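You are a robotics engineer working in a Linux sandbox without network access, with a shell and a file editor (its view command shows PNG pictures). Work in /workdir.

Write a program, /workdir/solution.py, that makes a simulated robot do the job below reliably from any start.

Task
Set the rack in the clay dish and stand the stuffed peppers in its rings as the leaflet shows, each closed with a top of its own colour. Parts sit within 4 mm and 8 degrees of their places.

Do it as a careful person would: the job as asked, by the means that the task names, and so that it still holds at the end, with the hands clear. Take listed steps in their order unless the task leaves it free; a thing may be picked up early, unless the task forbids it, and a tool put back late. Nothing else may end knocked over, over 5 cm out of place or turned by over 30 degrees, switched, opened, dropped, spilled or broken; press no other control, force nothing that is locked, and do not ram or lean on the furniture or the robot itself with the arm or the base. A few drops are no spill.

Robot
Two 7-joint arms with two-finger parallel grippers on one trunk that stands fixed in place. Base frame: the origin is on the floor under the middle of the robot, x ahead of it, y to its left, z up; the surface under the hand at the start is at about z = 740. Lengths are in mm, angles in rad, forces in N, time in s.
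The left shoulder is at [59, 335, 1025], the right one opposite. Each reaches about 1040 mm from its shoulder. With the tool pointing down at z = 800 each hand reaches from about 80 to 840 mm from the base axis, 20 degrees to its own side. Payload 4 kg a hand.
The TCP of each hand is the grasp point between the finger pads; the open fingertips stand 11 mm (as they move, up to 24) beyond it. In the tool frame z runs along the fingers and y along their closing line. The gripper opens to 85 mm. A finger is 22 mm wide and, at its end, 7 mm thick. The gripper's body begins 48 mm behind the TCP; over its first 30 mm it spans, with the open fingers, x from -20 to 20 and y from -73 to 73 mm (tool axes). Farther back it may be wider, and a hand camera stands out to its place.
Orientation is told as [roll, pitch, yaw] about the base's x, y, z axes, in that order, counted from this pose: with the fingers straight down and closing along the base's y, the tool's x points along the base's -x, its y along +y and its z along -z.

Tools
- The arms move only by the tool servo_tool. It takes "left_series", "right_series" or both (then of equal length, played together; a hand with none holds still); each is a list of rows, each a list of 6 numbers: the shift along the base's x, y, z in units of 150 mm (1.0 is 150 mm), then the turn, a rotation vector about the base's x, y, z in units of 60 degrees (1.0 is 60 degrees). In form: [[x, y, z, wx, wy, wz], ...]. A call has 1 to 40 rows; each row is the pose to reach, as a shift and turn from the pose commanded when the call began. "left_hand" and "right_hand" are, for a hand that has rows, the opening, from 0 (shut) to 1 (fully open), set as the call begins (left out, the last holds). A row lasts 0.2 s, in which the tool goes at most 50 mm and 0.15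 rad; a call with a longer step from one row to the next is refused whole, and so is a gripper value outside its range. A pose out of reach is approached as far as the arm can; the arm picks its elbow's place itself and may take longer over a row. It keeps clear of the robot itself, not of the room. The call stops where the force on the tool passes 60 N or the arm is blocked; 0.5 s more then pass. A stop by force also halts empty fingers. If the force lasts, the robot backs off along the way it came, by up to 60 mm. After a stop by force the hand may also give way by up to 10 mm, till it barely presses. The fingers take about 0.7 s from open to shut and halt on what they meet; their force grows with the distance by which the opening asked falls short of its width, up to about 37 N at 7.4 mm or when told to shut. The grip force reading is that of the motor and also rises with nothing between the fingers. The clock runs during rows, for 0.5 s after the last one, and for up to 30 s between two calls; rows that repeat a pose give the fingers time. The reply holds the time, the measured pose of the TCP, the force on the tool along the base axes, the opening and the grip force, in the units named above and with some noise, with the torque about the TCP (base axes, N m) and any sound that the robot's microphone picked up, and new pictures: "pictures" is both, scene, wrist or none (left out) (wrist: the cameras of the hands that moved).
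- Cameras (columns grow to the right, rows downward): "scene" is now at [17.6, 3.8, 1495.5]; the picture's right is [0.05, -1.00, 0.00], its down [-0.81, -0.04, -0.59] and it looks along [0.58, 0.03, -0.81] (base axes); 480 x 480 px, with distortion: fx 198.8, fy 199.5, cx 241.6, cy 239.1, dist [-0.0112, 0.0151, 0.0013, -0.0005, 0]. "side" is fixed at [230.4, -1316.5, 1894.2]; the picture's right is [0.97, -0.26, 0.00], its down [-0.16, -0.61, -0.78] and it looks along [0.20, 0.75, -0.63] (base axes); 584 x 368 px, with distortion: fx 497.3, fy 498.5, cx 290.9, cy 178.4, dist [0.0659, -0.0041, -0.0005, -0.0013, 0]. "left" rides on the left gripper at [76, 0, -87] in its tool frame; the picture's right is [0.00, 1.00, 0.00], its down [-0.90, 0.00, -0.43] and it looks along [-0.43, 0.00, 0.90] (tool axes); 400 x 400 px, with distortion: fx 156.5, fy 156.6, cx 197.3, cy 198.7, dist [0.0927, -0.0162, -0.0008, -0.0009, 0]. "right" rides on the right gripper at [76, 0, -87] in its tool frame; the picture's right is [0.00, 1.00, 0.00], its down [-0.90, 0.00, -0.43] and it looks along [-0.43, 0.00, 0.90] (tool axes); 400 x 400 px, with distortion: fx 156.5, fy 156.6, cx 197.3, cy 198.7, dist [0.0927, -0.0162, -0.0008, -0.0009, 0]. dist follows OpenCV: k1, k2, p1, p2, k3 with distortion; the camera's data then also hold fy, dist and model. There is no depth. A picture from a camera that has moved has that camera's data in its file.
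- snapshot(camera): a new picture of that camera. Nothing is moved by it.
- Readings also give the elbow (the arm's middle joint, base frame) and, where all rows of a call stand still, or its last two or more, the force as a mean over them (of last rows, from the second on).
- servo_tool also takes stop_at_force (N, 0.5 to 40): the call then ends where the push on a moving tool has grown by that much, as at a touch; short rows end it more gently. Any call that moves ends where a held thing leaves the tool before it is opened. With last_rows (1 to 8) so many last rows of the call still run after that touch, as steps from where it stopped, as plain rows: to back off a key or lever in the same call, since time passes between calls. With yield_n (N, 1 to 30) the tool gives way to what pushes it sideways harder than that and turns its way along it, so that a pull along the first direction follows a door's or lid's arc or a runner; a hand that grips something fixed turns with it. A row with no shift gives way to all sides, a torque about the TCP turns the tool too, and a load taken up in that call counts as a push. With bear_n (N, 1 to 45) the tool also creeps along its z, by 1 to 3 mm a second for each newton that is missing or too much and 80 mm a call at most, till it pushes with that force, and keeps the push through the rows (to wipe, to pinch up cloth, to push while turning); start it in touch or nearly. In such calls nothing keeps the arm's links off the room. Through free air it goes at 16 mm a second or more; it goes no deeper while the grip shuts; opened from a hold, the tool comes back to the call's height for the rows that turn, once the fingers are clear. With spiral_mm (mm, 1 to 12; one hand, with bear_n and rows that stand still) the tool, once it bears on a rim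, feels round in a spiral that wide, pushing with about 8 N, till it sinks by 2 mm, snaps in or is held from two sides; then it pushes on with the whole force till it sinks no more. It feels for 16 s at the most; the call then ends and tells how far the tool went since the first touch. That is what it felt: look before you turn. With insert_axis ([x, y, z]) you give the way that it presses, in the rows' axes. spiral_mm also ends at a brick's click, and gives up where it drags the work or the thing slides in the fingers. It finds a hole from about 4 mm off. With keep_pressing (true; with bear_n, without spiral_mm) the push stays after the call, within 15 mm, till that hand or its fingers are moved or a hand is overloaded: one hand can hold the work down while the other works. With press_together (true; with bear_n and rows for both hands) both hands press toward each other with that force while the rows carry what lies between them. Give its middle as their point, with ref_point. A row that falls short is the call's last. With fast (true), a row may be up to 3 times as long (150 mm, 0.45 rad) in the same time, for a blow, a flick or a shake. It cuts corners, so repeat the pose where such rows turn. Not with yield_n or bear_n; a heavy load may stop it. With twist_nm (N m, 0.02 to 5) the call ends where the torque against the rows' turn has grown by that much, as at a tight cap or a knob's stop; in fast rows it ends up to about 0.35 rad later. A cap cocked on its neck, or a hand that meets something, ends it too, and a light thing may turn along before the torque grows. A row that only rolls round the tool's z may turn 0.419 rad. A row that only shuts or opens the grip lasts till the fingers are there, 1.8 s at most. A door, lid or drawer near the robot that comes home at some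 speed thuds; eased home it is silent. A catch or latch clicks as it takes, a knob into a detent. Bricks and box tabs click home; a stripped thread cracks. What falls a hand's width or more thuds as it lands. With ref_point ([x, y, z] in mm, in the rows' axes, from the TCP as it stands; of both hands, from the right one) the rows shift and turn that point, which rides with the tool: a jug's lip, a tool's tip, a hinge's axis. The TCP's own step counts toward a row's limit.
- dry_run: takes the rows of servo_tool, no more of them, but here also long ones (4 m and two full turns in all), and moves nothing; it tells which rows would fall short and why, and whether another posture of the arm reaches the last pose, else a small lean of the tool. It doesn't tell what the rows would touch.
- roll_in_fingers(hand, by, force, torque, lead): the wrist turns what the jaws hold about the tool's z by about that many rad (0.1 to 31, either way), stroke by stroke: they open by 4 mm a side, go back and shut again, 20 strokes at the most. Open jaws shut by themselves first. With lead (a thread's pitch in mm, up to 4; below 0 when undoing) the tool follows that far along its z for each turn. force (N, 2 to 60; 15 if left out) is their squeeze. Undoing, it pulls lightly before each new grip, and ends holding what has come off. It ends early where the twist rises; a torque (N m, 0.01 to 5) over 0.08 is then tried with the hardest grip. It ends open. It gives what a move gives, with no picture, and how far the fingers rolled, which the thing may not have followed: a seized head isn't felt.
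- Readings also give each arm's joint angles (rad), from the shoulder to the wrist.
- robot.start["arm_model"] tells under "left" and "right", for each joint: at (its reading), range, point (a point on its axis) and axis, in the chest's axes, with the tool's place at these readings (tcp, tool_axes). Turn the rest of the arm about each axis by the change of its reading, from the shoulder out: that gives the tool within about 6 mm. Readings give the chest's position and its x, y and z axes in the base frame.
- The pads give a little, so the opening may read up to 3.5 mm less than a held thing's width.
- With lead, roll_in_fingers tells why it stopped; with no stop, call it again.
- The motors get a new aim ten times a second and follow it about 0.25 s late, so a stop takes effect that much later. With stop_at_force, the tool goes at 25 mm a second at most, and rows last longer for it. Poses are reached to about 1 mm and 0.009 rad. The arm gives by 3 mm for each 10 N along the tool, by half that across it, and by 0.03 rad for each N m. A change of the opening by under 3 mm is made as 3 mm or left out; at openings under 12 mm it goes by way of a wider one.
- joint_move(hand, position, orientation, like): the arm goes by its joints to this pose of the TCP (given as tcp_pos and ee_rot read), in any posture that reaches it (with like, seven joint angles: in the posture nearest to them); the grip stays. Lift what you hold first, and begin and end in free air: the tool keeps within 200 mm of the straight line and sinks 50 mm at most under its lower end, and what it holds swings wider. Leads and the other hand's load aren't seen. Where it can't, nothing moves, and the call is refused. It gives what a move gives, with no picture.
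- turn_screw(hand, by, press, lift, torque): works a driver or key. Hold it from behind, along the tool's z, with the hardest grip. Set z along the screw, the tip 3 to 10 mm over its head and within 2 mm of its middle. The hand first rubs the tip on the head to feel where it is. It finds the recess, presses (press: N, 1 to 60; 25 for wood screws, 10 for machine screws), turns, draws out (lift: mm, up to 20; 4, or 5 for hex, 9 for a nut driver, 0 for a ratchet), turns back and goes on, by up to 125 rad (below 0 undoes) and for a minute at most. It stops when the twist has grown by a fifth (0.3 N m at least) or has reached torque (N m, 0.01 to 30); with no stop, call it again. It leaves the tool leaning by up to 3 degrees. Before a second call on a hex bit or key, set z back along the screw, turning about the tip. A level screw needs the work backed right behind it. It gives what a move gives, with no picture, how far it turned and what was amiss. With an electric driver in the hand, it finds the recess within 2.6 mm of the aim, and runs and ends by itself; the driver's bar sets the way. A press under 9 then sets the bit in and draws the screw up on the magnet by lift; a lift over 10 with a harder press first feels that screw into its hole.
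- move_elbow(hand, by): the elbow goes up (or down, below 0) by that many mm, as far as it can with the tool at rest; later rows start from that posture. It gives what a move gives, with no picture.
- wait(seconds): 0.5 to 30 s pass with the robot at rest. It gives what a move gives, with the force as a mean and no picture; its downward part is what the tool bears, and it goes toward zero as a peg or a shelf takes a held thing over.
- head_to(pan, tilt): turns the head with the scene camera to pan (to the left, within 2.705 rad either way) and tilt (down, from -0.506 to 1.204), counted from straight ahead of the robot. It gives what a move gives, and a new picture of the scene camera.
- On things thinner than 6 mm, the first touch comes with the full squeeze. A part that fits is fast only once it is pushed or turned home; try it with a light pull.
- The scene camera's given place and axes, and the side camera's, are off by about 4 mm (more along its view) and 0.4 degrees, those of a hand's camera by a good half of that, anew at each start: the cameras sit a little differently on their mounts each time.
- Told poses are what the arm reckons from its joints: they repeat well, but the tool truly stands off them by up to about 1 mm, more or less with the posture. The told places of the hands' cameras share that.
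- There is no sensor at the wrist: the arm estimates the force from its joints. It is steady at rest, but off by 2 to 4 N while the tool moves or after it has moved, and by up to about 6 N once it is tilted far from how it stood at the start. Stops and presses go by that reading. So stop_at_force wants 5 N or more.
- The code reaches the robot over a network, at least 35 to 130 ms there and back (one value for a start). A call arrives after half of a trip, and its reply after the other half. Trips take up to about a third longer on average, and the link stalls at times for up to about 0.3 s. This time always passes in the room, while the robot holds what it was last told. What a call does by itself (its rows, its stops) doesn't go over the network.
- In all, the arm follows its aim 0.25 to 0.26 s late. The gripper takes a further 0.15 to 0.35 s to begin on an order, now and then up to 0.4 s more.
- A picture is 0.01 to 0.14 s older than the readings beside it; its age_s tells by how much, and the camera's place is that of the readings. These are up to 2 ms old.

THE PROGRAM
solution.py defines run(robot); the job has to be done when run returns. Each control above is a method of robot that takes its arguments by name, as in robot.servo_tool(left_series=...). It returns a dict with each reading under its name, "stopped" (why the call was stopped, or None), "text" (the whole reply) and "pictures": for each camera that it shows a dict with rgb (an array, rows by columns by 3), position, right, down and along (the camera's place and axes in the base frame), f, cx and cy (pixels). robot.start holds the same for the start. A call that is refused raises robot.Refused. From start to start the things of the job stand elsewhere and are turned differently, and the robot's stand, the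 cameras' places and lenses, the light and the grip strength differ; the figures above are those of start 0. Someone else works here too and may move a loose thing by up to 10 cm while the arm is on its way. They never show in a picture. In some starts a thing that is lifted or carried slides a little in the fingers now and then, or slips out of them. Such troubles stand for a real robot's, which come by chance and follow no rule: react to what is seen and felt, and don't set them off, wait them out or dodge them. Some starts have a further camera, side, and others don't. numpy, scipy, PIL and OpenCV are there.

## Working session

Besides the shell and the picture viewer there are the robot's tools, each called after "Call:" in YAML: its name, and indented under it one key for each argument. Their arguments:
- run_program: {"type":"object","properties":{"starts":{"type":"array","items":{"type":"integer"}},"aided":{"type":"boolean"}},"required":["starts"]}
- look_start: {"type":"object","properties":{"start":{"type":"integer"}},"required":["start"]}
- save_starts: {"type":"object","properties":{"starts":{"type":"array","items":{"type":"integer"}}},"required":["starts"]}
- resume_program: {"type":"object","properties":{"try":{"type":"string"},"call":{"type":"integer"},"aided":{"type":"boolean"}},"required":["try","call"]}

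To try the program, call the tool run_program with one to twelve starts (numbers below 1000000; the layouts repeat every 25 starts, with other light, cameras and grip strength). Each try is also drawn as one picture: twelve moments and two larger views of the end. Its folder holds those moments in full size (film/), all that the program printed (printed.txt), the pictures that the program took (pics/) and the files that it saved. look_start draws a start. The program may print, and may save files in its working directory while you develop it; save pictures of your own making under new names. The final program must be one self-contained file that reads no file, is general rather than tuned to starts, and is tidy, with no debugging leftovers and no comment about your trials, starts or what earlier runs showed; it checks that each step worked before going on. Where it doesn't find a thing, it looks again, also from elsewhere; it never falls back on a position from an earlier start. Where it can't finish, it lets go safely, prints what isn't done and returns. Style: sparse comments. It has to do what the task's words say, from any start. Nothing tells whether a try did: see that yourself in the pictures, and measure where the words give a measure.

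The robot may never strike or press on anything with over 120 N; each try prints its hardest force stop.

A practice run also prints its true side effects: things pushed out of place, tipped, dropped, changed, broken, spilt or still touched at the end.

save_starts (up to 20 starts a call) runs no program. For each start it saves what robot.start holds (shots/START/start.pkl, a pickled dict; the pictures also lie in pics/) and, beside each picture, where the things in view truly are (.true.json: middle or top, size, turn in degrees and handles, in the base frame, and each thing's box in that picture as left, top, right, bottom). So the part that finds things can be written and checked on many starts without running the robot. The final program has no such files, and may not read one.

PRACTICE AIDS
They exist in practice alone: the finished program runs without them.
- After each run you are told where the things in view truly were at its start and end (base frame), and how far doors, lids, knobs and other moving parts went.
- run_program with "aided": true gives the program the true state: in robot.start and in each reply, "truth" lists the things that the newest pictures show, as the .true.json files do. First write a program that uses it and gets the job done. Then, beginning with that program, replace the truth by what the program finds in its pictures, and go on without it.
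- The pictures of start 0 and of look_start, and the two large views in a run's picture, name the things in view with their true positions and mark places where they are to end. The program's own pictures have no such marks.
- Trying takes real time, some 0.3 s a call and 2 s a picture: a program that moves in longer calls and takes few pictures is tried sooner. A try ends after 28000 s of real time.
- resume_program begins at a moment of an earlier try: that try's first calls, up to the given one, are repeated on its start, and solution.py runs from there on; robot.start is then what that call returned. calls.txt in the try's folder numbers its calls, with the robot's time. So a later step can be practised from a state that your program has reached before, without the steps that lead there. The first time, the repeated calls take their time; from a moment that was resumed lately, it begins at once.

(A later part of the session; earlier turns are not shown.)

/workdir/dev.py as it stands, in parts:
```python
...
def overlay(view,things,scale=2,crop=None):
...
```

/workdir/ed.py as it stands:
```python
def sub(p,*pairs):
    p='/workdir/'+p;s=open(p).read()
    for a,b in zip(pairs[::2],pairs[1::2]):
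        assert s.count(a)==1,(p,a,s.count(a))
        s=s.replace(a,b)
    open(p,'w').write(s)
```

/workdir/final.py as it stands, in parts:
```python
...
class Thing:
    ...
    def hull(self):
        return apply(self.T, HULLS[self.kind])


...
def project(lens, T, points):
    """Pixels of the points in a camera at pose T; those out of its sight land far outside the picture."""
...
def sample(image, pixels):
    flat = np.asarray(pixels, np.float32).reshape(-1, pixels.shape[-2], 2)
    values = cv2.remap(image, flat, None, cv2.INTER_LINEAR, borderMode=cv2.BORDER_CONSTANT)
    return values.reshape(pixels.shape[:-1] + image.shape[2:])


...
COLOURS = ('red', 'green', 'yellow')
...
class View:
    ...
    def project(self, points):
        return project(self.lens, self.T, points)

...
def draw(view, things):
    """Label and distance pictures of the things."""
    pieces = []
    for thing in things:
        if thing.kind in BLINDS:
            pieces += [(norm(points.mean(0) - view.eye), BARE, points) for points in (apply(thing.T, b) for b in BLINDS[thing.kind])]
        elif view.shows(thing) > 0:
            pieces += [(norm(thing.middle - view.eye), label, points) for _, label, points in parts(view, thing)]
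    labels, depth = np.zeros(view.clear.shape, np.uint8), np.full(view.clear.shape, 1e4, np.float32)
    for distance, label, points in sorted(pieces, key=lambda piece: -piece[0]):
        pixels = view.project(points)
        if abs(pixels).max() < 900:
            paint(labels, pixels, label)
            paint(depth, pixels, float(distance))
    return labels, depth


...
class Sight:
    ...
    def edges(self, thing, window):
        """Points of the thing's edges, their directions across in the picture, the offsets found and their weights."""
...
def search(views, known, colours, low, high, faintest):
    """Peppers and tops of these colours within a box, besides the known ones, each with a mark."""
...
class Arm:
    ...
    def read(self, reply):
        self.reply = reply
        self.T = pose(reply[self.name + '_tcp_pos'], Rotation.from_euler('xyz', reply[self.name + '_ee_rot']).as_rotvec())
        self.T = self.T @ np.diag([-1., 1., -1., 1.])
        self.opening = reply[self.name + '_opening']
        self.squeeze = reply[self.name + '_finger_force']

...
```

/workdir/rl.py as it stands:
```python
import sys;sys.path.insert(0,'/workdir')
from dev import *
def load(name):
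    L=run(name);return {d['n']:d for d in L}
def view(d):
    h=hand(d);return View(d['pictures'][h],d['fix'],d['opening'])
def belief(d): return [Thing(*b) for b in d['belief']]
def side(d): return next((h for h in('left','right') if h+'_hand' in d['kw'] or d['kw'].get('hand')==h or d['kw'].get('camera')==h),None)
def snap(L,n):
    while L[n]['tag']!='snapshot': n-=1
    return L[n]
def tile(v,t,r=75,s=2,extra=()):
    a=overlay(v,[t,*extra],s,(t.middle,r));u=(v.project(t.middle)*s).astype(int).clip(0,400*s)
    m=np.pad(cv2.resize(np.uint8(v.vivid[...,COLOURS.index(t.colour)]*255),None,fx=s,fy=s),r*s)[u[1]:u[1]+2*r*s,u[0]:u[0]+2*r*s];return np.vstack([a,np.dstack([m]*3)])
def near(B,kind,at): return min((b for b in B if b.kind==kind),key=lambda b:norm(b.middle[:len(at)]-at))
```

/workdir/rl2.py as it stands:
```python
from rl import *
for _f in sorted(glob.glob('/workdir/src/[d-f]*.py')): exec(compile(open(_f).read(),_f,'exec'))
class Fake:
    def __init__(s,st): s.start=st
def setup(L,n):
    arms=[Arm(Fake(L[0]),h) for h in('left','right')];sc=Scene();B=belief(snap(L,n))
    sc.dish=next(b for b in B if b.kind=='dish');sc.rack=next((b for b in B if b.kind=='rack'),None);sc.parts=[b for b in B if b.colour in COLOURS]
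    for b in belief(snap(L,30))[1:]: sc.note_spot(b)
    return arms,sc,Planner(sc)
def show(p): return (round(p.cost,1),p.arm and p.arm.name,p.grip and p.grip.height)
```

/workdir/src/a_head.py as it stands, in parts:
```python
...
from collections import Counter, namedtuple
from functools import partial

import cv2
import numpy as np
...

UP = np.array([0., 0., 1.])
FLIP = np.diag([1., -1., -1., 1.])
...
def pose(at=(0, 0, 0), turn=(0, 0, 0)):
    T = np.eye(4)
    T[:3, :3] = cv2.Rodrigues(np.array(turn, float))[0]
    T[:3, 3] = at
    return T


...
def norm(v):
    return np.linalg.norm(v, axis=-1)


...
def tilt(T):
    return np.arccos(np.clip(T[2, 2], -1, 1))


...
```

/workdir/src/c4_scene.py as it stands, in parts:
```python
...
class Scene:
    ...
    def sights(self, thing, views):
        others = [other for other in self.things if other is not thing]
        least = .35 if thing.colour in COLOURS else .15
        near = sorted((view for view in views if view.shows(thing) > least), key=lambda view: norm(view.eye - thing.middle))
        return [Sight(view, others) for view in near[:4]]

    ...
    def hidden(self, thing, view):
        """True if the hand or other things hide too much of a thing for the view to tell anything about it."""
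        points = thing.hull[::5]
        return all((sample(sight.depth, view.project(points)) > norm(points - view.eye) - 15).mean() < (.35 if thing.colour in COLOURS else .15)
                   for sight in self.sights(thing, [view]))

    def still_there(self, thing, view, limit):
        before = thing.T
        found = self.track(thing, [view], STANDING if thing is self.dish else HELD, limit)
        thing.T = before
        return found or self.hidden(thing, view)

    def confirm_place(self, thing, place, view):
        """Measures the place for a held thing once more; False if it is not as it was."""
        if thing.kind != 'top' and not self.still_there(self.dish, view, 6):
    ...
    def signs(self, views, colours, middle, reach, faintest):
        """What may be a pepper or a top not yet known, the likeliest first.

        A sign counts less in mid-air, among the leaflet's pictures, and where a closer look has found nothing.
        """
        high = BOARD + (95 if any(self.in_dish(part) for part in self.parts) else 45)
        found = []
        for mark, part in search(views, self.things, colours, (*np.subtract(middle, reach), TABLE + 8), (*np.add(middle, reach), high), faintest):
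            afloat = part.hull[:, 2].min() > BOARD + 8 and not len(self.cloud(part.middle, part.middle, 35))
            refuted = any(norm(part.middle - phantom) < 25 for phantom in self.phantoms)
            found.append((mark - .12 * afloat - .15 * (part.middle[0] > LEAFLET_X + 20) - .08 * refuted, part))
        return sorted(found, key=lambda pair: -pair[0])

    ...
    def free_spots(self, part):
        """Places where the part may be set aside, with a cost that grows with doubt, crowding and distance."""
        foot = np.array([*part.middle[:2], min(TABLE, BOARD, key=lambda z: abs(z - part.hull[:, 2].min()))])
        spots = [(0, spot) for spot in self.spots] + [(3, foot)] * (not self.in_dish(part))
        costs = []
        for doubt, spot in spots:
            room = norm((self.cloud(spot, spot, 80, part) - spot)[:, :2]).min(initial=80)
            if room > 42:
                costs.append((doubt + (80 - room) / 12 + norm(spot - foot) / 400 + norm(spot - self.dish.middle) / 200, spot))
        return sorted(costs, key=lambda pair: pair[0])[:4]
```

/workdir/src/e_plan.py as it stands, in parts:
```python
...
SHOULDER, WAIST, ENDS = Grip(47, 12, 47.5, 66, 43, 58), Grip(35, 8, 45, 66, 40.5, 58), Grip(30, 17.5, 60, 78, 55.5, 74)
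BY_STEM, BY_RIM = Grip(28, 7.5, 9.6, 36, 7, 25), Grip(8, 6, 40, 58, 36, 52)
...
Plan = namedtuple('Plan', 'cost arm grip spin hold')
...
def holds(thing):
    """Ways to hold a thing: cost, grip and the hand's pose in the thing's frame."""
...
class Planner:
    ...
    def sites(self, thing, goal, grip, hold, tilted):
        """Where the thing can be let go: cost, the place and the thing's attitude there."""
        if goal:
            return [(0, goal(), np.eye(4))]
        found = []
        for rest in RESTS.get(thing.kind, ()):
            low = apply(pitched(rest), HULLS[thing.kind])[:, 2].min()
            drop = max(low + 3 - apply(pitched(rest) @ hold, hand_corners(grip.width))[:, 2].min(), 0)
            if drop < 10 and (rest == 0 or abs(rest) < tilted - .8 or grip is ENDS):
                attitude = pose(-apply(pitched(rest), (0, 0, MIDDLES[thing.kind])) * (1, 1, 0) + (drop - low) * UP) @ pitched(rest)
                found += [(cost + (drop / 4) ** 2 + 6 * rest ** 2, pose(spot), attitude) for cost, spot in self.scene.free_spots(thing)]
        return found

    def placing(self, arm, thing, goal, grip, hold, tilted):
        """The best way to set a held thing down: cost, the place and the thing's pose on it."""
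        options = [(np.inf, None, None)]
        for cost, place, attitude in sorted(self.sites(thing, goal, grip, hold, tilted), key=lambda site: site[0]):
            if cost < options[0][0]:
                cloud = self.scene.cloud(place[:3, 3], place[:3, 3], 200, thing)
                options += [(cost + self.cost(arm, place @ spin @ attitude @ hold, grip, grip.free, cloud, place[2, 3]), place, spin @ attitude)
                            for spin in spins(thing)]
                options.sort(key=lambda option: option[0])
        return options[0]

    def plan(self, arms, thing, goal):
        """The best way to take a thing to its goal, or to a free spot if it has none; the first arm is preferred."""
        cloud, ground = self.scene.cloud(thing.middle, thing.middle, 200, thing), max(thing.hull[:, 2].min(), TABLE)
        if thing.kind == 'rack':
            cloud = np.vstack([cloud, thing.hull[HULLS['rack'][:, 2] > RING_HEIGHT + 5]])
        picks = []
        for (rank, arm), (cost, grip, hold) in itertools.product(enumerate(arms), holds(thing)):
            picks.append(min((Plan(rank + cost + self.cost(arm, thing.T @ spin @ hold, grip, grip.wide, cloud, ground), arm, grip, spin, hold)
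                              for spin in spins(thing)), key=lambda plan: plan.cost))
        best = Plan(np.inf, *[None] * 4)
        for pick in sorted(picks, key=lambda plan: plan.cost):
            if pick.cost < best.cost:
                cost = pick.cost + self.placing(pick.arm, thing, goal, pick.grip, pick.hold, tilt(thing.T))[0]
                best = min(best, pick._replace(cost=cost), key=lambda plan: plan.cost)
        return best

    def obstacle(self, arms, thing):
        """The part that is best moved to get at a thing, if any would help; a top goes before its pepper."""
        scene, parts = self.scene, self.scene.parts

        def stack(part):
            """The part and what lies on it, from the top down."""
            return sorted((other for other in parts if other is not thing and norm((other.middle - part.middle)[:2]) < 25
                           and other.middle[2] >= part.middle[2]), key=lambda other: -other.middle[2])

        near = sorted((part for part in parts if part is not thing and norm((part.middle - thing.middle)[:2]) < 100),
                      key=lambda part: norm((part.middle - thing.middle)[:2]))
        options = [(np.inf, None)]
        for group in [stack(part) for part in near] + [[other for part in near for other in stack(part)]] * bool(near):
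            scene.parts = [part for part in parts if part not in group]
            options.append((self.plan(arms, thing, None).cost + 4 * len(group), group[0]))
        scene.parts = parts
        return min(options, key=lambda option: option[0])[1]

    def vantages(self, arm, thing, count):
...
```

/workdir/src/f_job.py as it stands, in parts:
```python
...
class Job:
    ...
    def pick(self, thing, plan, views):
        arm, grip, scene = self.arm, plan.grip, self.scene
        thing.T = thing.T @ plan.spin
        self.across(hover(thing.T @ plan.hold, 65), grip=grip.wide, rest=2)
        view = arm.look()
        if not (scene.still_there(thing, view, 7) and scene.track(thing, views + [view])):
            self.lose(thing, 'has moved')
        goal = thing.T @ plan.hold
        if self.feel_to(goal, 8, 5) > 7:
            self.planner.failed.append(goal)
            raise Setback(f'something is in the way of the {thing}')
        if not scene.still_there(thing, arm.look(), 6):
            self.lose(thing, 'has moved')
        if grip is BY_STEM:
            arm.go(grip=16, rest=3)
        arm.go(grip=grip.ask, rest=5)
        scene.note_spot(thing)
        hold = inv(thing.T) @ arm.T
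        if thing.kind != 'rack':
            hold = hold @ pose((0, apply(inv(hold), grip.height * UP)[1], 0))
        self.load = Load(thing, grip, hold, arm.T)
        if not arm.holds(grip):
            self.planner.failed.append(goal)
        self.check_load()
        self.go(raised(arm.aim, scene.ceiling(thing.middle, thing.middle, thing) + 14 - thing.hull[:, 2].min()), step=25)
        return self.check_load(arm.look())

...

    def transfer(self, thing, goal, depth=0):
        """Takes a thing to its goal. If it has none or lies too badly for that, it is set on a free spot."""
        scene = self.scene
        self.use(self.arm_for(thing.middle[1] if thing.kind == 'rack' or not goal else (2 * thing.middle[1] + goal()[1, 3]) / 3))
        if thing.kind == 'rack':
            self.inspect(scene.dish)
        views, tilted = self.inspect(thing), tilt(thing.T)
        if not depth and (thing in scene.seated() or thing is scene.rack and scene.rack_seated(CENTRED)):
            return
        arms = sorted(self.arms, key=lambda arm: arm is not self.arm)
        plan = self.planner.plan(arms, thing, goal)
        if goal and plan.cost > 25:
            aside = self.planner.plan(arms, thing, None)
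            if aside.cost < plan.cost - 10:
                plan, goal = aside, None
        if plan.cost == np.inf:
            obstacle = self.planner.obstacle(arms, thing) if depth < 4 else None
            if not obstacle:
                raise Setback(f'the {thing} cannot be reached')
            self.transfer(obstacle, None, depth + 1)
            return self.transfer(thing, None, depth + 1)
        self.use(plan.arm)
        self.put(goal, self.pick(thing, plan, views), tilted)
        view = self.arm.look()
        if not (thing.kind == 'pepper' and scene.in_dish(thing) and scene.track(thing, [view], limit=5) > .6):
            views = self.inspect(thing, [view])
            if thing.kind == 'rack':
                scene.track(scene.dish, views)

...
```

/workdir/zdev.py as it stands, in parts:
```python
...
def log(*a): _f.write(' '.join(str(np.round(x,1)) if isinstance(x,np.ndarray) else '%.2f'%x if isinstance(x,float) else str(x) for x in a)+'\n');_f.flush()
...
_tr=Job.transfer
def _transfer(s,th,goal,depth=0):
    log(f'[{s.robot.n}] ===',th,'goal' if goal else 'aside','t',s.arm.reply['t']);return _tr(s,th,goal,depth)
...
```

Call:
run_program:
  starts: [52,57,31,35]
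  aided: true

```text
start 52: the program ran to its end; ended at 1263 s after 782 calls; force stops 0; side effects: none; picture: runs/024_start52/film.png
truly, at the start (base frame, mm): clay dish middle [650.0, 75.0, 772.0], turned -90.0 degrees; pepper rack middle [733.0, 363.0, 790.0], turned -90.0 degrees; stuffed yellow pepper middle [643.0, -210.0, 782.0], turned -90.0 degrees; yellow pepper top middle [557.0, 266.0, 769.0], turned 81.0 degrees; stuffed red pepper middle [654.0, -96.0, 782.0], turned -94.0 degrees; red pepper top middle [597.0, -380.0, 757.0], turned 96.0 degrees; stuffed red pepper middle [769.0, -332.0, 782.0], turned -1.0 degrees; red pepper top middle [502.0, 348.0, 762.0], turned 68.0 degrees; stuffed green pepper middle [725.0, -125.0, 782.0], turned 21.0 degrees; green pepper top middle [502.0, -278.0, 760.0], turned -46.0 degrees; stuffed green pepper middle [685.0, -329.0, 782.0], turned -170.0 degrees; green pepper top middle [475.0, -188.0, 757.0], turned -21.0 degrees; stuffed green pepper middle [705.0, -239.0, 782.0], turned 1.0 degrees; green pepper top middle [505.0, 471.0, 763.0], turned 87.0 degrees; stuffed green pepper middle [831.0, -217.0, 782.0], turned -16.0 degrees; green pepper top middle [792.0, -80.0, 769.0], turned -7.0 degrees
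truly, at the end (base frame, mm): clay dish middle [650.0, 75.0, 772.0], turned -90.0 degrees; pepper rack middle [652.0, 75.0, 797.0], turned -90.0 degrees; stuffed yellow pepper middle [651.0, 75.0, 789.0], turned -104.0 degrees; yellow pepper top middle [654.0, 75.0, 830.0], turned 139.0 degrees; stuffed red pepper middle [651.0, 144.0, 789.0], turned 64.0 degrees; red pepper top middle [652.0, 5.0, 830.0], turned 175.0 degrees; stuffed red pepper middle [651.0, 7.0, 789.0], turned -159.0 degrees; red pepper top middle [651.0, 143.0, 830.0], turned -37.0 degrees; stuffed green pepper middle [593.0, 41.0, 789.0], turned 39.0 degrees; green pepper top middle [711.0, 39.0, 830.0], turned -109.0 degrees; stuffed green pepper middle [712.0, 108.0, 789.0], turned 123.0 degrees; green pepper top middle [592.0, 41.0, 830.0], turned 74.0 degrees; stuffed green pepper middle [593.0, 109.0, 789.0], turned -22.0 degrees; green pepper top middle [714.0, 107.0, 830.0], turned 158.0 degrees; stuffed green pepper middle [710.0, 40.0, 789.0], turned -8.0 degrees; green pepper top middle [593.0, 108.0, 830.0], turned 19.0 degrees
Looking again: the red pepper is not in the fingers.
Looking again: the green pepper is not where it was.
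Looking again: the red pepper is not in the fingers.
Looking again: the green pepper is not in the fingers.
Looking again: the green pepper cannot be reached.
Looking again: the green pepper cannot be reached.
Looking again: the yellow top is not in the fingers.

start 57: the program ran to its end; ended at 1414 s after 893 calls; force stops 0; side effects: none; picture: runs/024_start57/film.png
truly, at the start (base frame, mm): clay dish middle [650.0, 75.0, 772.0], turned -90.0 degrees; pepper rack middle [782.0, 409.0, 784.0], turned -179.0 degrees; stuffed yellow pepper middle [643.0, -210.0, 782.0], turned -90.0 degrees; yellow pepper top middle [535.0, 333.0, 769.0], turned -54.0 degrees; stuffed red pepper middle [643.0, -125.0, 782.0], turned -53.0 degrees; red pepper top middle [532.0, -354.0, 763.0], turned 168.0 degrees; stuffed red pepper middle [719.0, -326.0, 782.0], turned -89.0 degrees; red pepper top middle [469.0, 245.0, 757.0], turned 15.0 degrees; stuffed green pepper middle [821.0, -326.0, 782.0], turned 5.0 degrees; green pepper top middle [481.0, -60.0, 757.0], turned -63.0 degrees; stuffed green pepper middle [643.0, -295.0, 782.0], turned 58.0 degrees; green pepper top middle [488.0, -249.0, 757.0], turned 37.0 degrees; stuffed green pepper middle [725.0, -210.0, 782.0], turned 95.0 degrees; green pepper top middle [491.0, 447.0, 757.0], turned -161.0 degrees; stuffed green pepper middle [839.0, -253.0, 782.0], turned -123.0 degrees; green pepper top middle [813.0, -153.0, 769.0], turned -31.0 degrees
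truly, at the end (base frame, mm): clay dish middle [650.0, 75.0, 772.0], turned -90.0 degrees; pepper rack middle [650.0, 75.0, 797.0], turned 91.0 degrees; stuffed yellow pepper middle [649.0, 76.0, 789.0], turned -83.0 degrees; yellow pepper top middle [648.0, 76.0, 830.0], turned -17.0 degrees; stuffed red pepper middle [649.0, 143.0, 789.0], turned -91.0 degrees; red pepper top middle [652.0, 5.0, 830.0], turned -73.0 degrees; stuffed red pepper middle [650.0, 6.0, 789.0], turned 157.0 degrees; red pepper top middle [649.0, 142.0, 830.0], turned 77.0 degrees; stuffed green pepper middle [708.0, 109.0, 789.0], turned 39.0 degrees; green pepper top middle [589.0, 109.0, 830.0], turned -121.0 degrees; stuffed green pepper middle [592.0, 40.0, 789.0], turned 79.0 degrees; green pepper top middle [708.0, 43.0, 830.0], turned -11.0 degrees; stuffed green pepper middle [589.0, 109.0, 789.0], turned 120.0 degrees; green pepper top middle [706.0, 109.0, 830.0], turned -98.0 degrees; stuffed green pepper middle [709.0, 43.0, 789.0], turned -114.0 degrees; green pepper top middle [591.0, 39.0, 830.0], turned -10.0 degrees
Looking again: the wire rack is not in the fingers.
Looking again: the yellow pepper is not in the fingers.
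Looking again: the yellow pepper is not in the fingers.
Looking again: the red pepper is not in the fingers.
Looking again: the red pepper is not in the fingers.
Looking again: the red pepper is not in the fingers.
Looking again: the place for the red pepper is not as it was.
Looking again: the red pepper is not in the fingers.
Looking again: the place for the red pepper is not as it was.
Looking again: the place for the red pepper is not as it was.

start 31: the program ran to its end; ended at 1790 s after 1162 calls; force stops 0; side effects: none; picture: runs/024_start31/film.png
truly, at the start (base frame, mm): clay dish middle [650.0, 175.0, 772.0], turned -90.0 degrees; pepper rack middle [733.0, 463.0, 790.0], turned -90.0 degrees; stuffed yellow pepper middle [643.0, -110.0, 782.0], turned -90.0 degrees; yellow pepper top middle [489.0, 259.0, 757.0], turned 78.0 degrees; stuffed red pepper middle [643.0, -25.0, 782.0], turned -53.0 degrees; red pepper top middle [611.0, -269.0, 757.0], turned 166.0 degrees; stuffed red pepper middle [767.0, -219.0, 782.0], turned -98.0 degrees; red pepper top middle [526.0, 545.0, 769.0], turned 80.0 degrees; stuffed green pepper middle [725.0, -25.0, 782.0], turned 21.0 degrees; green pepper top middle [502.0, -144.0, 760.0], turned -55.0 degrees; stuffed green pepper middle [685.0, -202.0, 782.0], turned 100.0 degrees; green pepper top middle [525.0, -230.0, 769.0], turned 93.0 degrees; stuffed green pepper middle [725.0, -110.0, 782.0], turned 95.0 degrees; green pepper top middle [483.0, 397.0, 757.0], turned 169.0 degrees; stuffed green pepper middle [832.0, -129.0, 782.0], turned 142.0 degrees; green pepper top middle [807.0, -25.0, 769.0], turned -132.0 degrees
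truly, at the end (base frame, mm): clay dish middle [650.0, 175.0, 772.0], turned -90.0 degrees; pepper rack middle [650.0, 176.0, 797.0], turned -89.0 degrees; stuffed yellow pepper middle [734.0, 462.0, 775.0], turned 4.0 degrees; yellow pepper top middle [489.0, 259.0, 757.0], turned 78.0 degrees; stuffed red pepper middle [648.0, 243.0, 789.0], turned -98.0 degrees; red pepper top middle [652.0, 105.0, 830.0], turned 122.0 degrees; stuffed red pepper middle [652.0, 107.0, 789.0], turned -118.0 degrees; red pepper top middle [648.0, 243.0, 830.0], turned -13.0 degrees; stuffed green pepper middle [708.0, 212.0, 789.0], turned 124.0 degrees; green pepper top middle [709.0, 143.0, 830.0], turned -69.0 degrees; stuffed green pepper middle [591.0, 142.0, 789.0], turned 88.0 degrees; green pepper top middle [709.0, 211.0, 830.0], turned 131.0 degrees; stuffed green pepper middle [590.0, 210.0, 789.0], turned 73.0 degrees; green pepper top middle [590.0, 209.0, 830.0], turned -158.0 degrees; stuffed green pepper middle [709.0, 142.0, 789.0], turned -173.0 degrees; green pepper top middle [593.0, 141.0, 830.0], turned -133.0 degrees
Looking again: the wire rack is not in the fingers.
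Looking again: the yellow pepper is not in the fingers.
Looking again: the yellow pepper cannot be reached.
Looking again: the yellow pepper cannot be reached.
Looking again: the yellow pepper cannot be reached.
Looking again: the yellow pepper cannot be reached.
Looking again: the yellow pepper cannot be reached.
Looking again: the yellow pepper cannot be reached.
Looking again: the yellow pepper cannot be reached.
Looking again: the yellow pepper cannot be reached.
Looking again: the yellow pepper cannot be reached.
Looking again: the yellow pepper cannot be reached.
Looking again: the yellow pepper cannot be reached.
Looking again: the yellow pepper cannot be reached.
Looking again: the red pepper is not in the fingers.
Looking again: the green pepper is not in the fingers.
Looking again: the green pepper is not where it was.
Looking again: the green top is not in the fingers.
Looking again: the green top is not in the fingers.
Not done: stand a yellow pepper in ring 1.
Not done: close the yellow pepper in ring 1.

start 35: the program ran to its end; ended at 1493 s after 956 calls; force stops 0; side effects: none; picture: runs/024_start35/film.png
truly, at the start (base frame, mm): clay dish middle [673.0, -32.0, 772.0], turned -8.0 degrees; pepper rack middle [747.0, 284.0, 790.0], turned 89.0 degrees; stuffed yellow pepper middle [643.0, -310.0, 782.0], turned -90.0 degrees; yellow pepper top middle [558.0, 266.0, 769.0], turned 37.0 degrees; stuffed red pepper middle [643.0, -225.0, 782.0], turned -53.0 degrees; red pepper top middle [500.0, -420.0, 760.0], turned 15.0 degrees; stuffed red pepper middle [771.0, -401.0, 782.0], turned 44.0 degrees; red pepper top middle [496.0, 189.0, 757.0], turned 63.0 degrees; stuffed green pepper middle [725.0, -225.0,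 782.0], turned 21.0 degrees; green pepper top middle [483.0, -196.0, 757.0], turned -104.0 degrees; stuffed green pepper middle [643.0, -395.0, 782.0], turned 58.0 degrees; green pepper top middle [612.0, -478.0, 757.0], turned -152.0 degrees; stuffed green pepper middle [725.0, -310.0, 782.0], turned 95.0 degrees; green pepper top middle [503.0, 349.0, 762.0], turned -115.0 degrees; stuffed green pepper middle [807.0, -310.0, 782.0], turned 132.0 degrees; green pepper top middle [801.0, -195.0, 769.0], turned -180.0 degrees
truly, at the end (base frame, mm): clay dish middle [673.0, -32.0, 772.0], turned -8.0 degrees; pepper rack middle [674.0, -32.0, 797.0], turned -8.0 degrees; stuffed yellow pepper middle [675.0, -32.0, 789.0], turned -72.0 degrees; yellow pepper top middle [675.0, -32.0, 830.0], turned -59.0 degrees; stuffed red pepper middle [742.0, -42.0, 789.0], turned -10.0 degrees; red pepper top middle [608.0, -23.0, 830.0], turned 157.0 degrees; stuffed red pepper middle [607.0, -23.0, 789.0], turned 40.0 degrees; red pepper top middle [743.0, -41.0, 830.0], turned -48.0 degrees; stuffed green pepper middle [716.0, 22.0, 789.0], turned 22.0 degrees; green pepper top middle [649.0, 31.0, 830.0], turned -1.0 degrees; stuffed green pepper middle [700.0, -95.0, 789.0], turned 54.0 degrees; green pepper top middle [633.0, -87.0, 830.0], turned -73.0 degrees; stuffed green pepper middle [648.0, 32.0, 789.0], turned -7.0 degrees; green pepper top middle [701.0, -95.0, 830.0], turned -29.0 degrees; stuffed green pepper middle [632.0, -86.0, 789.0], turned -158.0 degrees; green pepper top middle [716.0, 21.0, 830.0], turned -164.0 degrees
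Looking again: the green pepper is not in the fingers.
Looking again: the green pepper is not in the fingers.
Looking again: the red top has moved.
Looking again: the red top is not in the fingers.
Looking again: the green pepper is not in the fingers.
Looking again: the yellow top is not in the fingers.
Looking again: the green top is not in the fingers.
Looking again: the green top is not in the fingers.
```

```bash
cd /workdir; python ev.py 024 | cut -c1-130; grep -E "###|!!!|===|plan|measure|NOT THERE|STOPPED" runs/024_start31/log.txt | head -32 | cut -c1-150; echo;  grep -E "###|!!!|===|plan|measure|NOT THERE|STOPPED" runs/024_start52/log.txt | grep -B9 -A7 "cannot be" | cut -c1-150
```

```text
024_start52 rack [2.  0.  6.5] max p-dish 3.0 p-rack 1.5 t-p 3.0 t-dish 5.2 tilt 0.0 z 830.0-830.0 end real 1114.32 ['92', '147', 
024_start57 rack [0.  0.  6.5] max p-dish 2.2 p-rack 1.4 t-p 2.2 t-dish 3.2 tilt 0.0 z 830.0-830.0 end real 1318.03 ['38', '77', '
024_start35 rack [1.  0.  6.5] max p-dish 2.0 p-rack 1.0 t-p 1.4 t-dish 2.8 tilt 0.0 z 830.0-830.0 end real 1387.37 ['164', '210',
024_start31 rack [0.  1.  6.5] max p-dish 299.0 p-rack 298.1 t-p 318.2 t-dish 181.6 tilt 0.0 z 757.0-830.0 end real 1530.83 ['36',
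mean [ 0.52  0.22 -0.26  0.    0.41 -0.56  0.93 -0.33] sd [1.3  0.88 0.7  0.74 1.1  0.74 1.91 1.17]
[15] === wire rack goal t 28.10
[21] measure True clay dish at [650. 176. 772.] tilt 0 err [-0.1  0.5 -0. ] true tilt 0
[25] measure True wire rack at [732. 464. 790.] tilt 0 err [-0.9  0.7  0.5] true tilt 0
[25] plan 0.61 left 24.00 0.00 True
[34] ### TEST DROP wire rack [666.2 323.2 871.2]
[36] !!! SETBACK the wire rack is not in the fingers
[50] === wire rack goal t 100.40
[57] measure True clay dish at [649. 176. 772.] tilt 0 err [-0.6  0.5 -0. ] true tilt 0
[61] measure True wire rack at [680. 272. 808.] tilt 0 err [-0.8  1.5 -0.2] true tilt 0
[61] plan 1.44 left 24.00 0.00 True
[83] measure True wire rack at [648. 176. 797.] tilt 0 err [-1.   1.4  0.5] true tilt 0
[83] === yellow pepper goal t 149.00
[90] measure True yellow pepper at [ 643. -109.  782.] tilt 0 err [0.4 1.2 0. ] true tilt 0
[90] plan 0.35 left 47 0.32 True
[102] ### TEST DROP yellow pepper [628.  210.8 910.8]
[104] !!! SETBACK the yellow pepper is not in the fingers
[126] === yellow pepper goal t 209.70
[135] measure True yellow pepper at [598. 251. 801.] tilt 129 err [-1.2  0.4  0.6] true tilt 129
[135] plan inf None None None True
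[135] plan inf None None None False
[135] !!! SETBACK the yellow pepper cannot be reached
[157] === yellow pepper goal t 260.00
[166] measure True yellow pepper at [598. 252. 800.] tilt 129 err [-1.   0.7  0.3] true tilt 129
[166] plan inf None None None True
[166] plan inf None None None False
[166] !!! SETBACK the yellow pepper cannot be reached
[188] === yellow pepper goal t 308.60
[197] measure True yellow pepper at [598. 252. 800.] tilt 129 err [-0.9  0.8  0.3] true tilt 129
[197] plan inf None None None True
[197] plan inf None None None False
[197] !!! SETBACK the yellow pepper cannot be reached
[219] === yellow pepper goal t 356.40

[387] measure True red pepper at [652. 144. 789.] tilt 0 err [ 1.1 -0.1 -0. ] true tilt 0
[387] plan inf None None None False
[387] plan 3.07 left 47 0.16 False
[387] plan 5.52 left 47 0.16 False
[387] plan inf None None None False
[387] plan 3.03 left 47 0.48 False
[387] === green pepper aside t 649.70
[396] measure True green pepper at [712. 115. 800.] tilt 53 err [ 1.3 -0.8 -0.6] true tilt 48
[396] plan inf None None None False
[396] !!! SETBACK the green pepper cannot be reached
[418] === green pepper goal t 696.40
[425] measure True green pepper at [711. 114. 801.] tilt 51 err [-0.1 -2.1  0.5] true tilt 48
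[425] plan inf None None None True
[425] plan inf None None None False
[425] plan 3.73 left 47 0.48 False
[425] plan inf None None None False
[425] plan inf None None None False
--
[451] measure True red pepper at [652. 144. 789.] tilt 0 err [ 1.4  0.1 -0. ] true tilt 0
[451] plan inf None None None False
[451] plan 3.07 left 47 0.16 False
[451] plan 5.51 left 47 0.16 False
[451] plan inf None None None False
[451] plan 3.02 left 47 0.48 False
[451] === green pepper aside t 751.80
[460] measure True green pepper at [712. 115. 801.] tilt 53 err [ 1.2 -0.7 -0.3] true tilt 48
[460] plan inf None None None False
[460] !!! SETBACK the green pepper cannot be reached
[482] === green pepper goal t 800.00
[489] measure True green pepper at [710. 114. 803.] tilt 50 err [-0.6 -2.1  1.7] true tilt 48
[489] plan 9.31 left 47 0.32 True
[508] === yellow top goal t 844.60
[516] measure True yellow top at [558. 266. 769.] tilt 0 err [0.7 0.1 0.5] true tilt 0
[516] plan 0.77 left 28 0.32 True
[529] ### TEST DROP yellow top [610.   84.8 897.3]
```

```bash
cd /workdir && grep -B2 "place for the" runs/024_start57/log.txt | cut -c1-150; grep -E "###|aside|STOPPED" runs/024_start57/log.txt | cut -c1-100
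```

```text
[308] track 0.74 1 0.67 0.79 red pepper at [691. -57. 882.] tilt 1 err [ 1.7  0.3 -0.8] true tilt 2
[308] track FAIL 1 0.00 0.79 clay dish at [651.  75. 772.] tilt 0 err [ 0.9  0.2 -0. ] true tilt 0
[308] !!! SETBACK the place for the red pepper is not as it was
--
[398] track 0.81 1 0.71 0.88 red pepper at [688. -57. 879.] tilt 1 err [ 1.3  0.5 -0.6] true tilt 3
[398] track FAIL 1 0.00 0.88 clay dish at [651.  75. 772.] tilt 0 err [ 1.  -0.2 -0. ] true tilt 0
[398] !!! SETBACK the place for the red pepper is not as it was
--
[445] track 0.80 1 0.71 0.87 red pepper at [689. -57. 881.] tilt 1 err [ 1.8  0.3 -0.1] true tilt 3
[445] track FAIL 1 0.00 0.87 clay dish at [651.  75. 772.] tilt 0 err [ 1.4 -0.1 -0. ] true tilt 0
[445] !!! SETBACK the place for the red pepper is not as it was
[36] ### TEST DROP wire rack [677.1  94.2 886.3]
  STOPPED 77 servo_tool stopped in row 3 (right hand): the held thing left the tool; the commanded p
[118] ### TEST DROP yellow pepper [648.8  80.  910.1]
[158] ### TEST DROP red pepper [638.3 -51.7 905.7]
  STOPPED 223 servo_tool stopped in row 3 (right hand): the held thing left the tool; the commanded 
[263] ### TEST DROP red pepper [ 718.1 -304.2  884.4]
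[354] ### TEST DROP red pepper [637.3 -49.7 892.1]
```

```bash
cd /workdir && grep -E "###|!!!|===|plan|measure|NOT THERE|STOPPED" runs/024_start52/log.txt | awk -F'[][]' '$2>=325 && $2<=490' | grep -v "plan inf None None None False" | cut -c1-110; python - <<'E'
from rl2 import *
T=[]
for name,n,at in(('024_start31',135,(598,251,801)),('024_start52',396,(712,115,800))):
    L=load(name);S=[L[k] for k in range(n-5,n+1) if L[k]['tag']=='snapshot']
    th=near(belief(S[-1]),'pepper',at)
    for d in S[-2:]: T.append(overlay(view(d),[th],2,(th.middle,80)))
cv2.imwrite('pics/c.png',np.hstack(T))
E
```

```text
[330] ### TEST DROP green pepper [673.7  88.7 906.4]
[332] !!! SETBACK the green pepper is not in the fingers
[354] === green pepper goal t 588.60
[362] measure True green pepper at [712. 115. 801.] tilt 51 err [ 1.4 -0.5 -0.3] true tilt 48
[362] plan inf None None None True
[362] plan 2.77 left 47 0.48 False
[362] plan 2.77 left 47 0.48 False
[362] === red pepper aside t 611.00
[370] measure True red pepper at [652. 144. 789.] tilt 0 err [ 1.2  0.  -0. ] true tilt 0
[370] plan 3.06 left 47 0.16 False
[370] plan 5.80 left 47 0.16 False
[370] plan 3.04 left 47 0.48 False
[370] === green pepper aside t 622.40
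[379] measure True green pepper at [712. 116. 801.] tilt 52 err [ 1.3 -0.5 -0.5] true tilt 48
[379] plan 2.74 left 47 0.48 False
[379] plan 2.74 left 47 0.48 False
[379] === red pepper aside t 637.10
[387] measure True red pepper at [652. 144. 789.] tilt 0 err [ 1.1 -0.1 -0. ] true tilt 0
[387] plan 3.07 left 47 0.16 False
[387] plan 5.52 left 47 0.16 False
[387] plan 3.03 left 47 0.48 False
[387] === green pepper aside t 649.70
[396] measure True green pepper at [712. 115. 800.] tilt 53 err [ 1.3 -0.8 -0.6] true tilt 48
[396] !!! SETBACK the green pepper cannot be reached
[418] === green pepper goal t 696.40
[425] measure True green pepper at [711. 114. 801.] tilt 51 err [-0.1 -2.1  0.5] true tilt 48
[425] plan inf None None None True
[425] plan 3.73 left 47 0.48 False
[425] plan 3.73 left 47 0.48 False
[425] === red pepper aside t 707.80
[434] measure True red pepper at [652. 144. 789.] tilt 0 err [ 1.1 -0.2 -0. ] true tilt 0
[434] plan 3.07 left 47 0.16 False
[434] plan 5.69 left 47 0.16 False
[434] plan 3.03 left 47 0.48 False
[434] === green pepper aside t 725.90
[443] measure True green pepper at [712. 115. 801.] tilt 52 err [ 1.  -0.9 -0.2] true tilt 48
[443] plan 2.83 left 47 0.48 False
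[443] plan 2.83 left 47 0.48 False
[443] === red pepper aside t 740.70
[451] measure True red pepper at [652. 144. 789.] tilt 0 err [ 1.4  0.1 -0. ] true tilt 0
[451] plan 3.07 left 47 0.16 False
[451] plan 5.51 left 47 0.16 False
[451] plan 3.02 left 47 0.48 False
[451] === green pepper aside t 751.80
[460] measure True green pepper at [712. 115. 801.] tilt 53 err [ 1.2 -0.7 -0.3] true tilt 48
[460] !!! SETBACK the green pepper cannot be reached
[482] === green pepper goal t 800.00
[489] measure True green pepper at [710. 114. 803.] tilt 50 err [-0.6 -2.1  1.7] true tilt 48
[489] plan 9.31 left 47 0.32 True
```

View /workdir/pics/c.png

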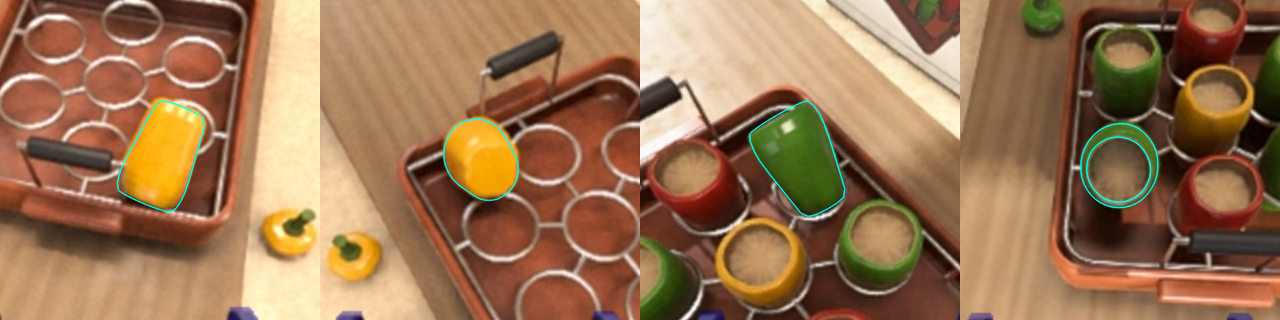

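```bash
cd /workdir && python - <<'E'
from ed import sub
sub('src/c4_scene.py','''        points = thing.hull[::5]
        return all((sample(sight.depth, view.project(points)) > norm(points - view.eye) - 15).mean() < (.35 if thing.colour in COLOURS else .15)
                   for sight in self.sights(thing, [view]))
''','''        return all(len(sight.edges(thing, 3)[0]) < 15 for sight in self.sights(thing, [view]))
''')
sub('src/e_plan.py',
'''    return found


def spins''','''    return found + [(cost + 4, grip._replace(wide=grip.width + 7, free=grip.width + 7), hold) for cost, grip, hold in found]


def spins''',
'''            if drop < 10 and (rest == 0 or abs(rest) < tilted - .8 or grip is ENDS):
''','''            if drop < 10:
                futile = rest != 0 and abs(rest) > tilted - .7
''',
"found += [(cost + (drop / 4) ** 2 + 6 * rest ** 2, pose(spot), attitude)","found += [(cost + (drop / 4) ** 2 + 6 * rest ** 2 + 25 * futile, pose(spot), attitude)",
'''        picks = []
        for (rank, arm), (cost, grip, hold) in itertools.product(enumerate(arms), holds(thing)):
            picks.append(min((Plan(rank + cost + self.cost(arm, thing.T @ spin @ hold, grip, grip.wide, cloud, ground), arm, grip, spin, hold)
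                              for spin in spins(thing)), key=lambda plan: plan.cost))
        best = Plan(np.inf, *[None] * 4)
        for pick in sorted(picks, key=lambda plan: plan.cost):
            if pick.cost < best.cost:
                cost = pick.cost + self.placing(pick.arm, thing, goal, pick.grip, pick.hold, tilt(thing.T))[0]
                best = min(best, pick._replace(cost=cost), key=lambda plan: plan.cost)
        return best
''','''        best = Plan(np.inf, *[None] * 4)
        for (cost, grip, hold), (rank, arm) in itertools.product(sorted(holds(thing), key=first), enumerate(arms)):
            if rank + cost < best.cost:
                pick = min((Plan(rank + cost + self.cost(arm, thing.T @ spin @ hold, grip, grip.wide, cloud, ground), arm, grip, spin, hold)
                            for spin in spins(thing)), key=first)
                if pick.cost < best.cost:
                    best = min(best, pick._replace(cost=pick.cost + self.placing(arm, thing, goal, grip, hold, tilt(thing.T))[0]), key=first)
        return best
''',
'''    def obstacle(self, arms, thing):
        """The part that is best moved to get at a thing, if any would help; a top goes before its pepper."""''',
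'''    def obstacle(self, arms, thing, waiting):
        """The part that is best moved to get at a thing, if any would help; a top goes before its pepper."""''',
'''        near = sorted((part for part in parts if part is not thing and norm((part.middle - thing.middle)[:2]) < 100),
                      key=lambda part: norm((part.middle - thing.middle)[:2]))
        options = [(np.inf, None)]
        for group in [stack(part) for part in near] + [[other for part in near for other in stack(part)]] * bool(near):
            scene.parts = [part for part in parts if part not in group]
            options.append((self.plan(arms, thing, None).cost + 4 * len(group), group[0]))
        scene.parts = parts
        return min(options, key=lambda option: option[0])[1]
''','''        near = [part for part in parts if part not in (thing, *waiting) and norm((part.middle - thing.middle)[:2]) < 100]
        options = [(np.inf, None)]
        for part in near:
            effort = min(self.plan(arms, stack(part)[0], None).cost, 60)
            for group in (stack(part), near):
                scene.parts = [other for other in parts if other not in group]
                options.append((effort + self.plan(arms, thing, None).cost + 4 * len(group), stack(part)[0]))
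                scene.parts = parts
        return min(options, key=first)[1]
''',
"key=lambda site: site[0]","key=first","options.sort(key=lambda option: option[0])","options.sort(key=first)")
sub('src/f_job.py',"def transfer(self, thing, goal, depth=0):","def transfer(self, thing, goal, waiting=()):",
'''If it has none or lies too badly for that, it is set on a free spot."""''','''If it has none or lies too badly for that, it is set on a free spot.

        waiting lists the things that cannot be reached till this one is out of the way.
        """''',
"if not depth and (thing in","if not waiting and (thing in",
"self.planner.obstacle(arms, thing) if depth < 4 else None","self.planner.obstacle(arms, thing, waiting) if len(waiting) < 4 else None",
'''            self.transfer(obstacle, None, depth + 1)
            return self.transfer(thing, None, depth + 1)
''','''            self.transfer(obstacle, None, (*waiting, thing))
            return self.transfer(thing, None, (*waiting, obstacle))
''',"if grip is BY_STEM:","if grip.width == BY_STEM.width:","key=lambda pair: pair[0]","key=first")
sub('src/a_head.py',"from functools import partial\n","from functools import partial\nfrom operator import itemgetter\n","UP = np.array","first = itemgetter(0)\n\nUP = np.array")
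import re,glob
for f in glob.glob('src/c*.py'):
    s=open(f).read();open(f,'w').write(s.replace("key=lambda pair: pair[0]","key=first").replace("key=lambda pair: -pair[0]","key=first, reverse=True").replace("key=lambda piece: -piece[0]","key=first, reverse=True"))
sub('zdev.py',"def _transfer(s,th,goal,depth=0):","def _transfer(s,th,goal,depth=()):")
from rl2 import *
for name,n,at in(('024_start31',135,(598,251,801)),('024_start52',362,(712,115,800)),('024_start52',370,(652,144,789)),('024_start52',206,(685,-329,782))):
    L=load(name);arms,sc,pl=setup(L,n+1 if L[n+1]['tag']=='snapshot' else n);th=near(sc.parts,'pepper',at)
    nx=next(k for k in range(n+1,n+40) if L[k]['tag']=='snapshot');th2=[b for b in belief(L[nx]) if b.kind=='pepper' and norm(b.middle-th.middle)<12]
    if th2: th.T=th2[0].T
    t0=time.time();p=pl.plan(arms,th,None);print(name,th,round(np.degrees(tilt(th.T))),show(p),p.grip,round(time.time()-t0,1))
E
python - <<'E'
import re,glob,numpy as np
D={}
for f in sum([glob.glob(f'/workdir/runs/0{k}_*/log.txt') for k in(16,17,18,19,24)],[]):
    for l in open(f):
        m=re.search(r'\] (measure True|track 0\.\d+ 1 \S+ \S+) (\w+) (\w+) at \[(.*?)\] tilt (\d+) err \[(.*?)\] true tilt (\d+)',l)
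        if m and int(m[7])<5:
            p=np.array(m[4].split(),float);e=np.array(m[6].split(),float)
            where='hand' if p[2]>860 else 'dish' if (m[3]=='pepper' and abs(p[2]-789)<.5) or (m[3]=='top' and 826<p[2]<834) else 'rack' if m[3] in('rack','dish') and p[2]<800 else 'table' if p[2]<784 else None
            if where and np.linalg.norm(e)<6: D.setdefault((m[3],where,m[1][:5],m[2] if where=='dish' else ''),[]).append(e)
for k in sorted(D): print(k,len(D[k]),np.round(np.mean(D[k],0),2),np.round(np.std(D[k],0),2))
E
```

```text
024_start31 yellow pepper 129 (np.float64(21.4), 'left', 35) Grip(height=35, over=8, width=45, wide=66, ask=40.5, free=58) 1.6
024_start52 green pepper 51 (np.float64(15.0), 'left', 47) Grip(height=47, over=12, width=47.5, wide=54.5, ask=43, free=54.5) 0.7
024_start52 red pepper 0 (np.float64(9.9), 'left', 47) Grip(height=47, over=12, width=47.5, wide=54.5, ask=43, free=54.5) 1.0
024_start52 green pepper 0 (np.float64(3.4), 'right', 47) Grip(height=47, over=12, width=47.5, wide=66, ask=43, free=58) 0.4
('dish', 'rack', 'measu', '') 25 [ 0.49 -0.43  0.  ] [0.93 0.69 0.  ]
('dish', 'rack', 'track', '') 149 [ 0.68 -0.53  0.  ] [1.07 1.23 0.  ]
('pepper', 'dish', 'measu', 'green') 3 [ 0.13 -0.03  0.  ] [0.6  0.05 0.  ]
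('pepper', 'dish', 'measu', 'red') 5 [0.92 0.16 0.  ] [0.57 0.43 0.  ]
('pepper', 'dish', 'measu', 'yellow') 3 [0.53 0.27 0.  ] [0.17 1.17 0.  ]
('pepper', 'dish', 'track', 'green') 164 [0.35 0.01 0.  ] [0.94 1.08 0.04]
('pepper', 'dish', 'track', 'red') 79 [ 0.39 -0.26  0.  ] [0.76 0.97 0.  ]
('pepper', 'dish', 'track', 'yellow') 40 [ 0.34 -0.52  0.  ] [0.93 0.92 0.  ]
('pepper', 'hand', 'track', '') 227 [-0.34 -0.15 -0.78] [1.6  1.24 1.46]
('pepper', 'table', 'measu', '') 188 [ 0.32 -0.04  0.  ] [0.74 0.95 0.  ]
('pepper', 'table', 'track', '') 300 [ 0.02 -0.04 -0.13] [0.87 0.9  1.02]
('rack', 'hand', 'track', '') 18 [0.06 0.39 0.77] [0.6  0.69 0.59]
('rack', 'rack', 'measu', '') 39 [0.1  0.65 0.52] [0.87 0.91 0.15]
('rack', 'rack', 'track', '') 182 [-0.05  0.47  0.47] [0.91 0.94 0.3 ]
('top', 'dish', 'measu', 'green') 78 [0.05 0.36 1.  ] [0.79 0.93 0.68]
('top', 'dish', 'measu', 'red') 38 [-0.15  0.49  1.05] [0.79 1.05 0.72]
('top', 'dish', 'measu', 'yellow') 19 [0.06 0.21 1.03] [0.78 0.88 0.57]
('top', 'dish', 'track', 'yellow') 2 [-1.1   0.35  1.4 ] [0.   0.25 0.3 ]
('top', 'hand', 'track', '') 233 [ 0.15  0.31 -1.03] [0.97 1.19 1.49]
('top', 'table', 'measu', '') 122 [-0.05  0.28  0.5 ] [0.74 0.81 0.  ]
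('top', 'table', 'track', '') 237 [-0.03  0.38 -0.18] [0.74 0.78 0.8 ]
```

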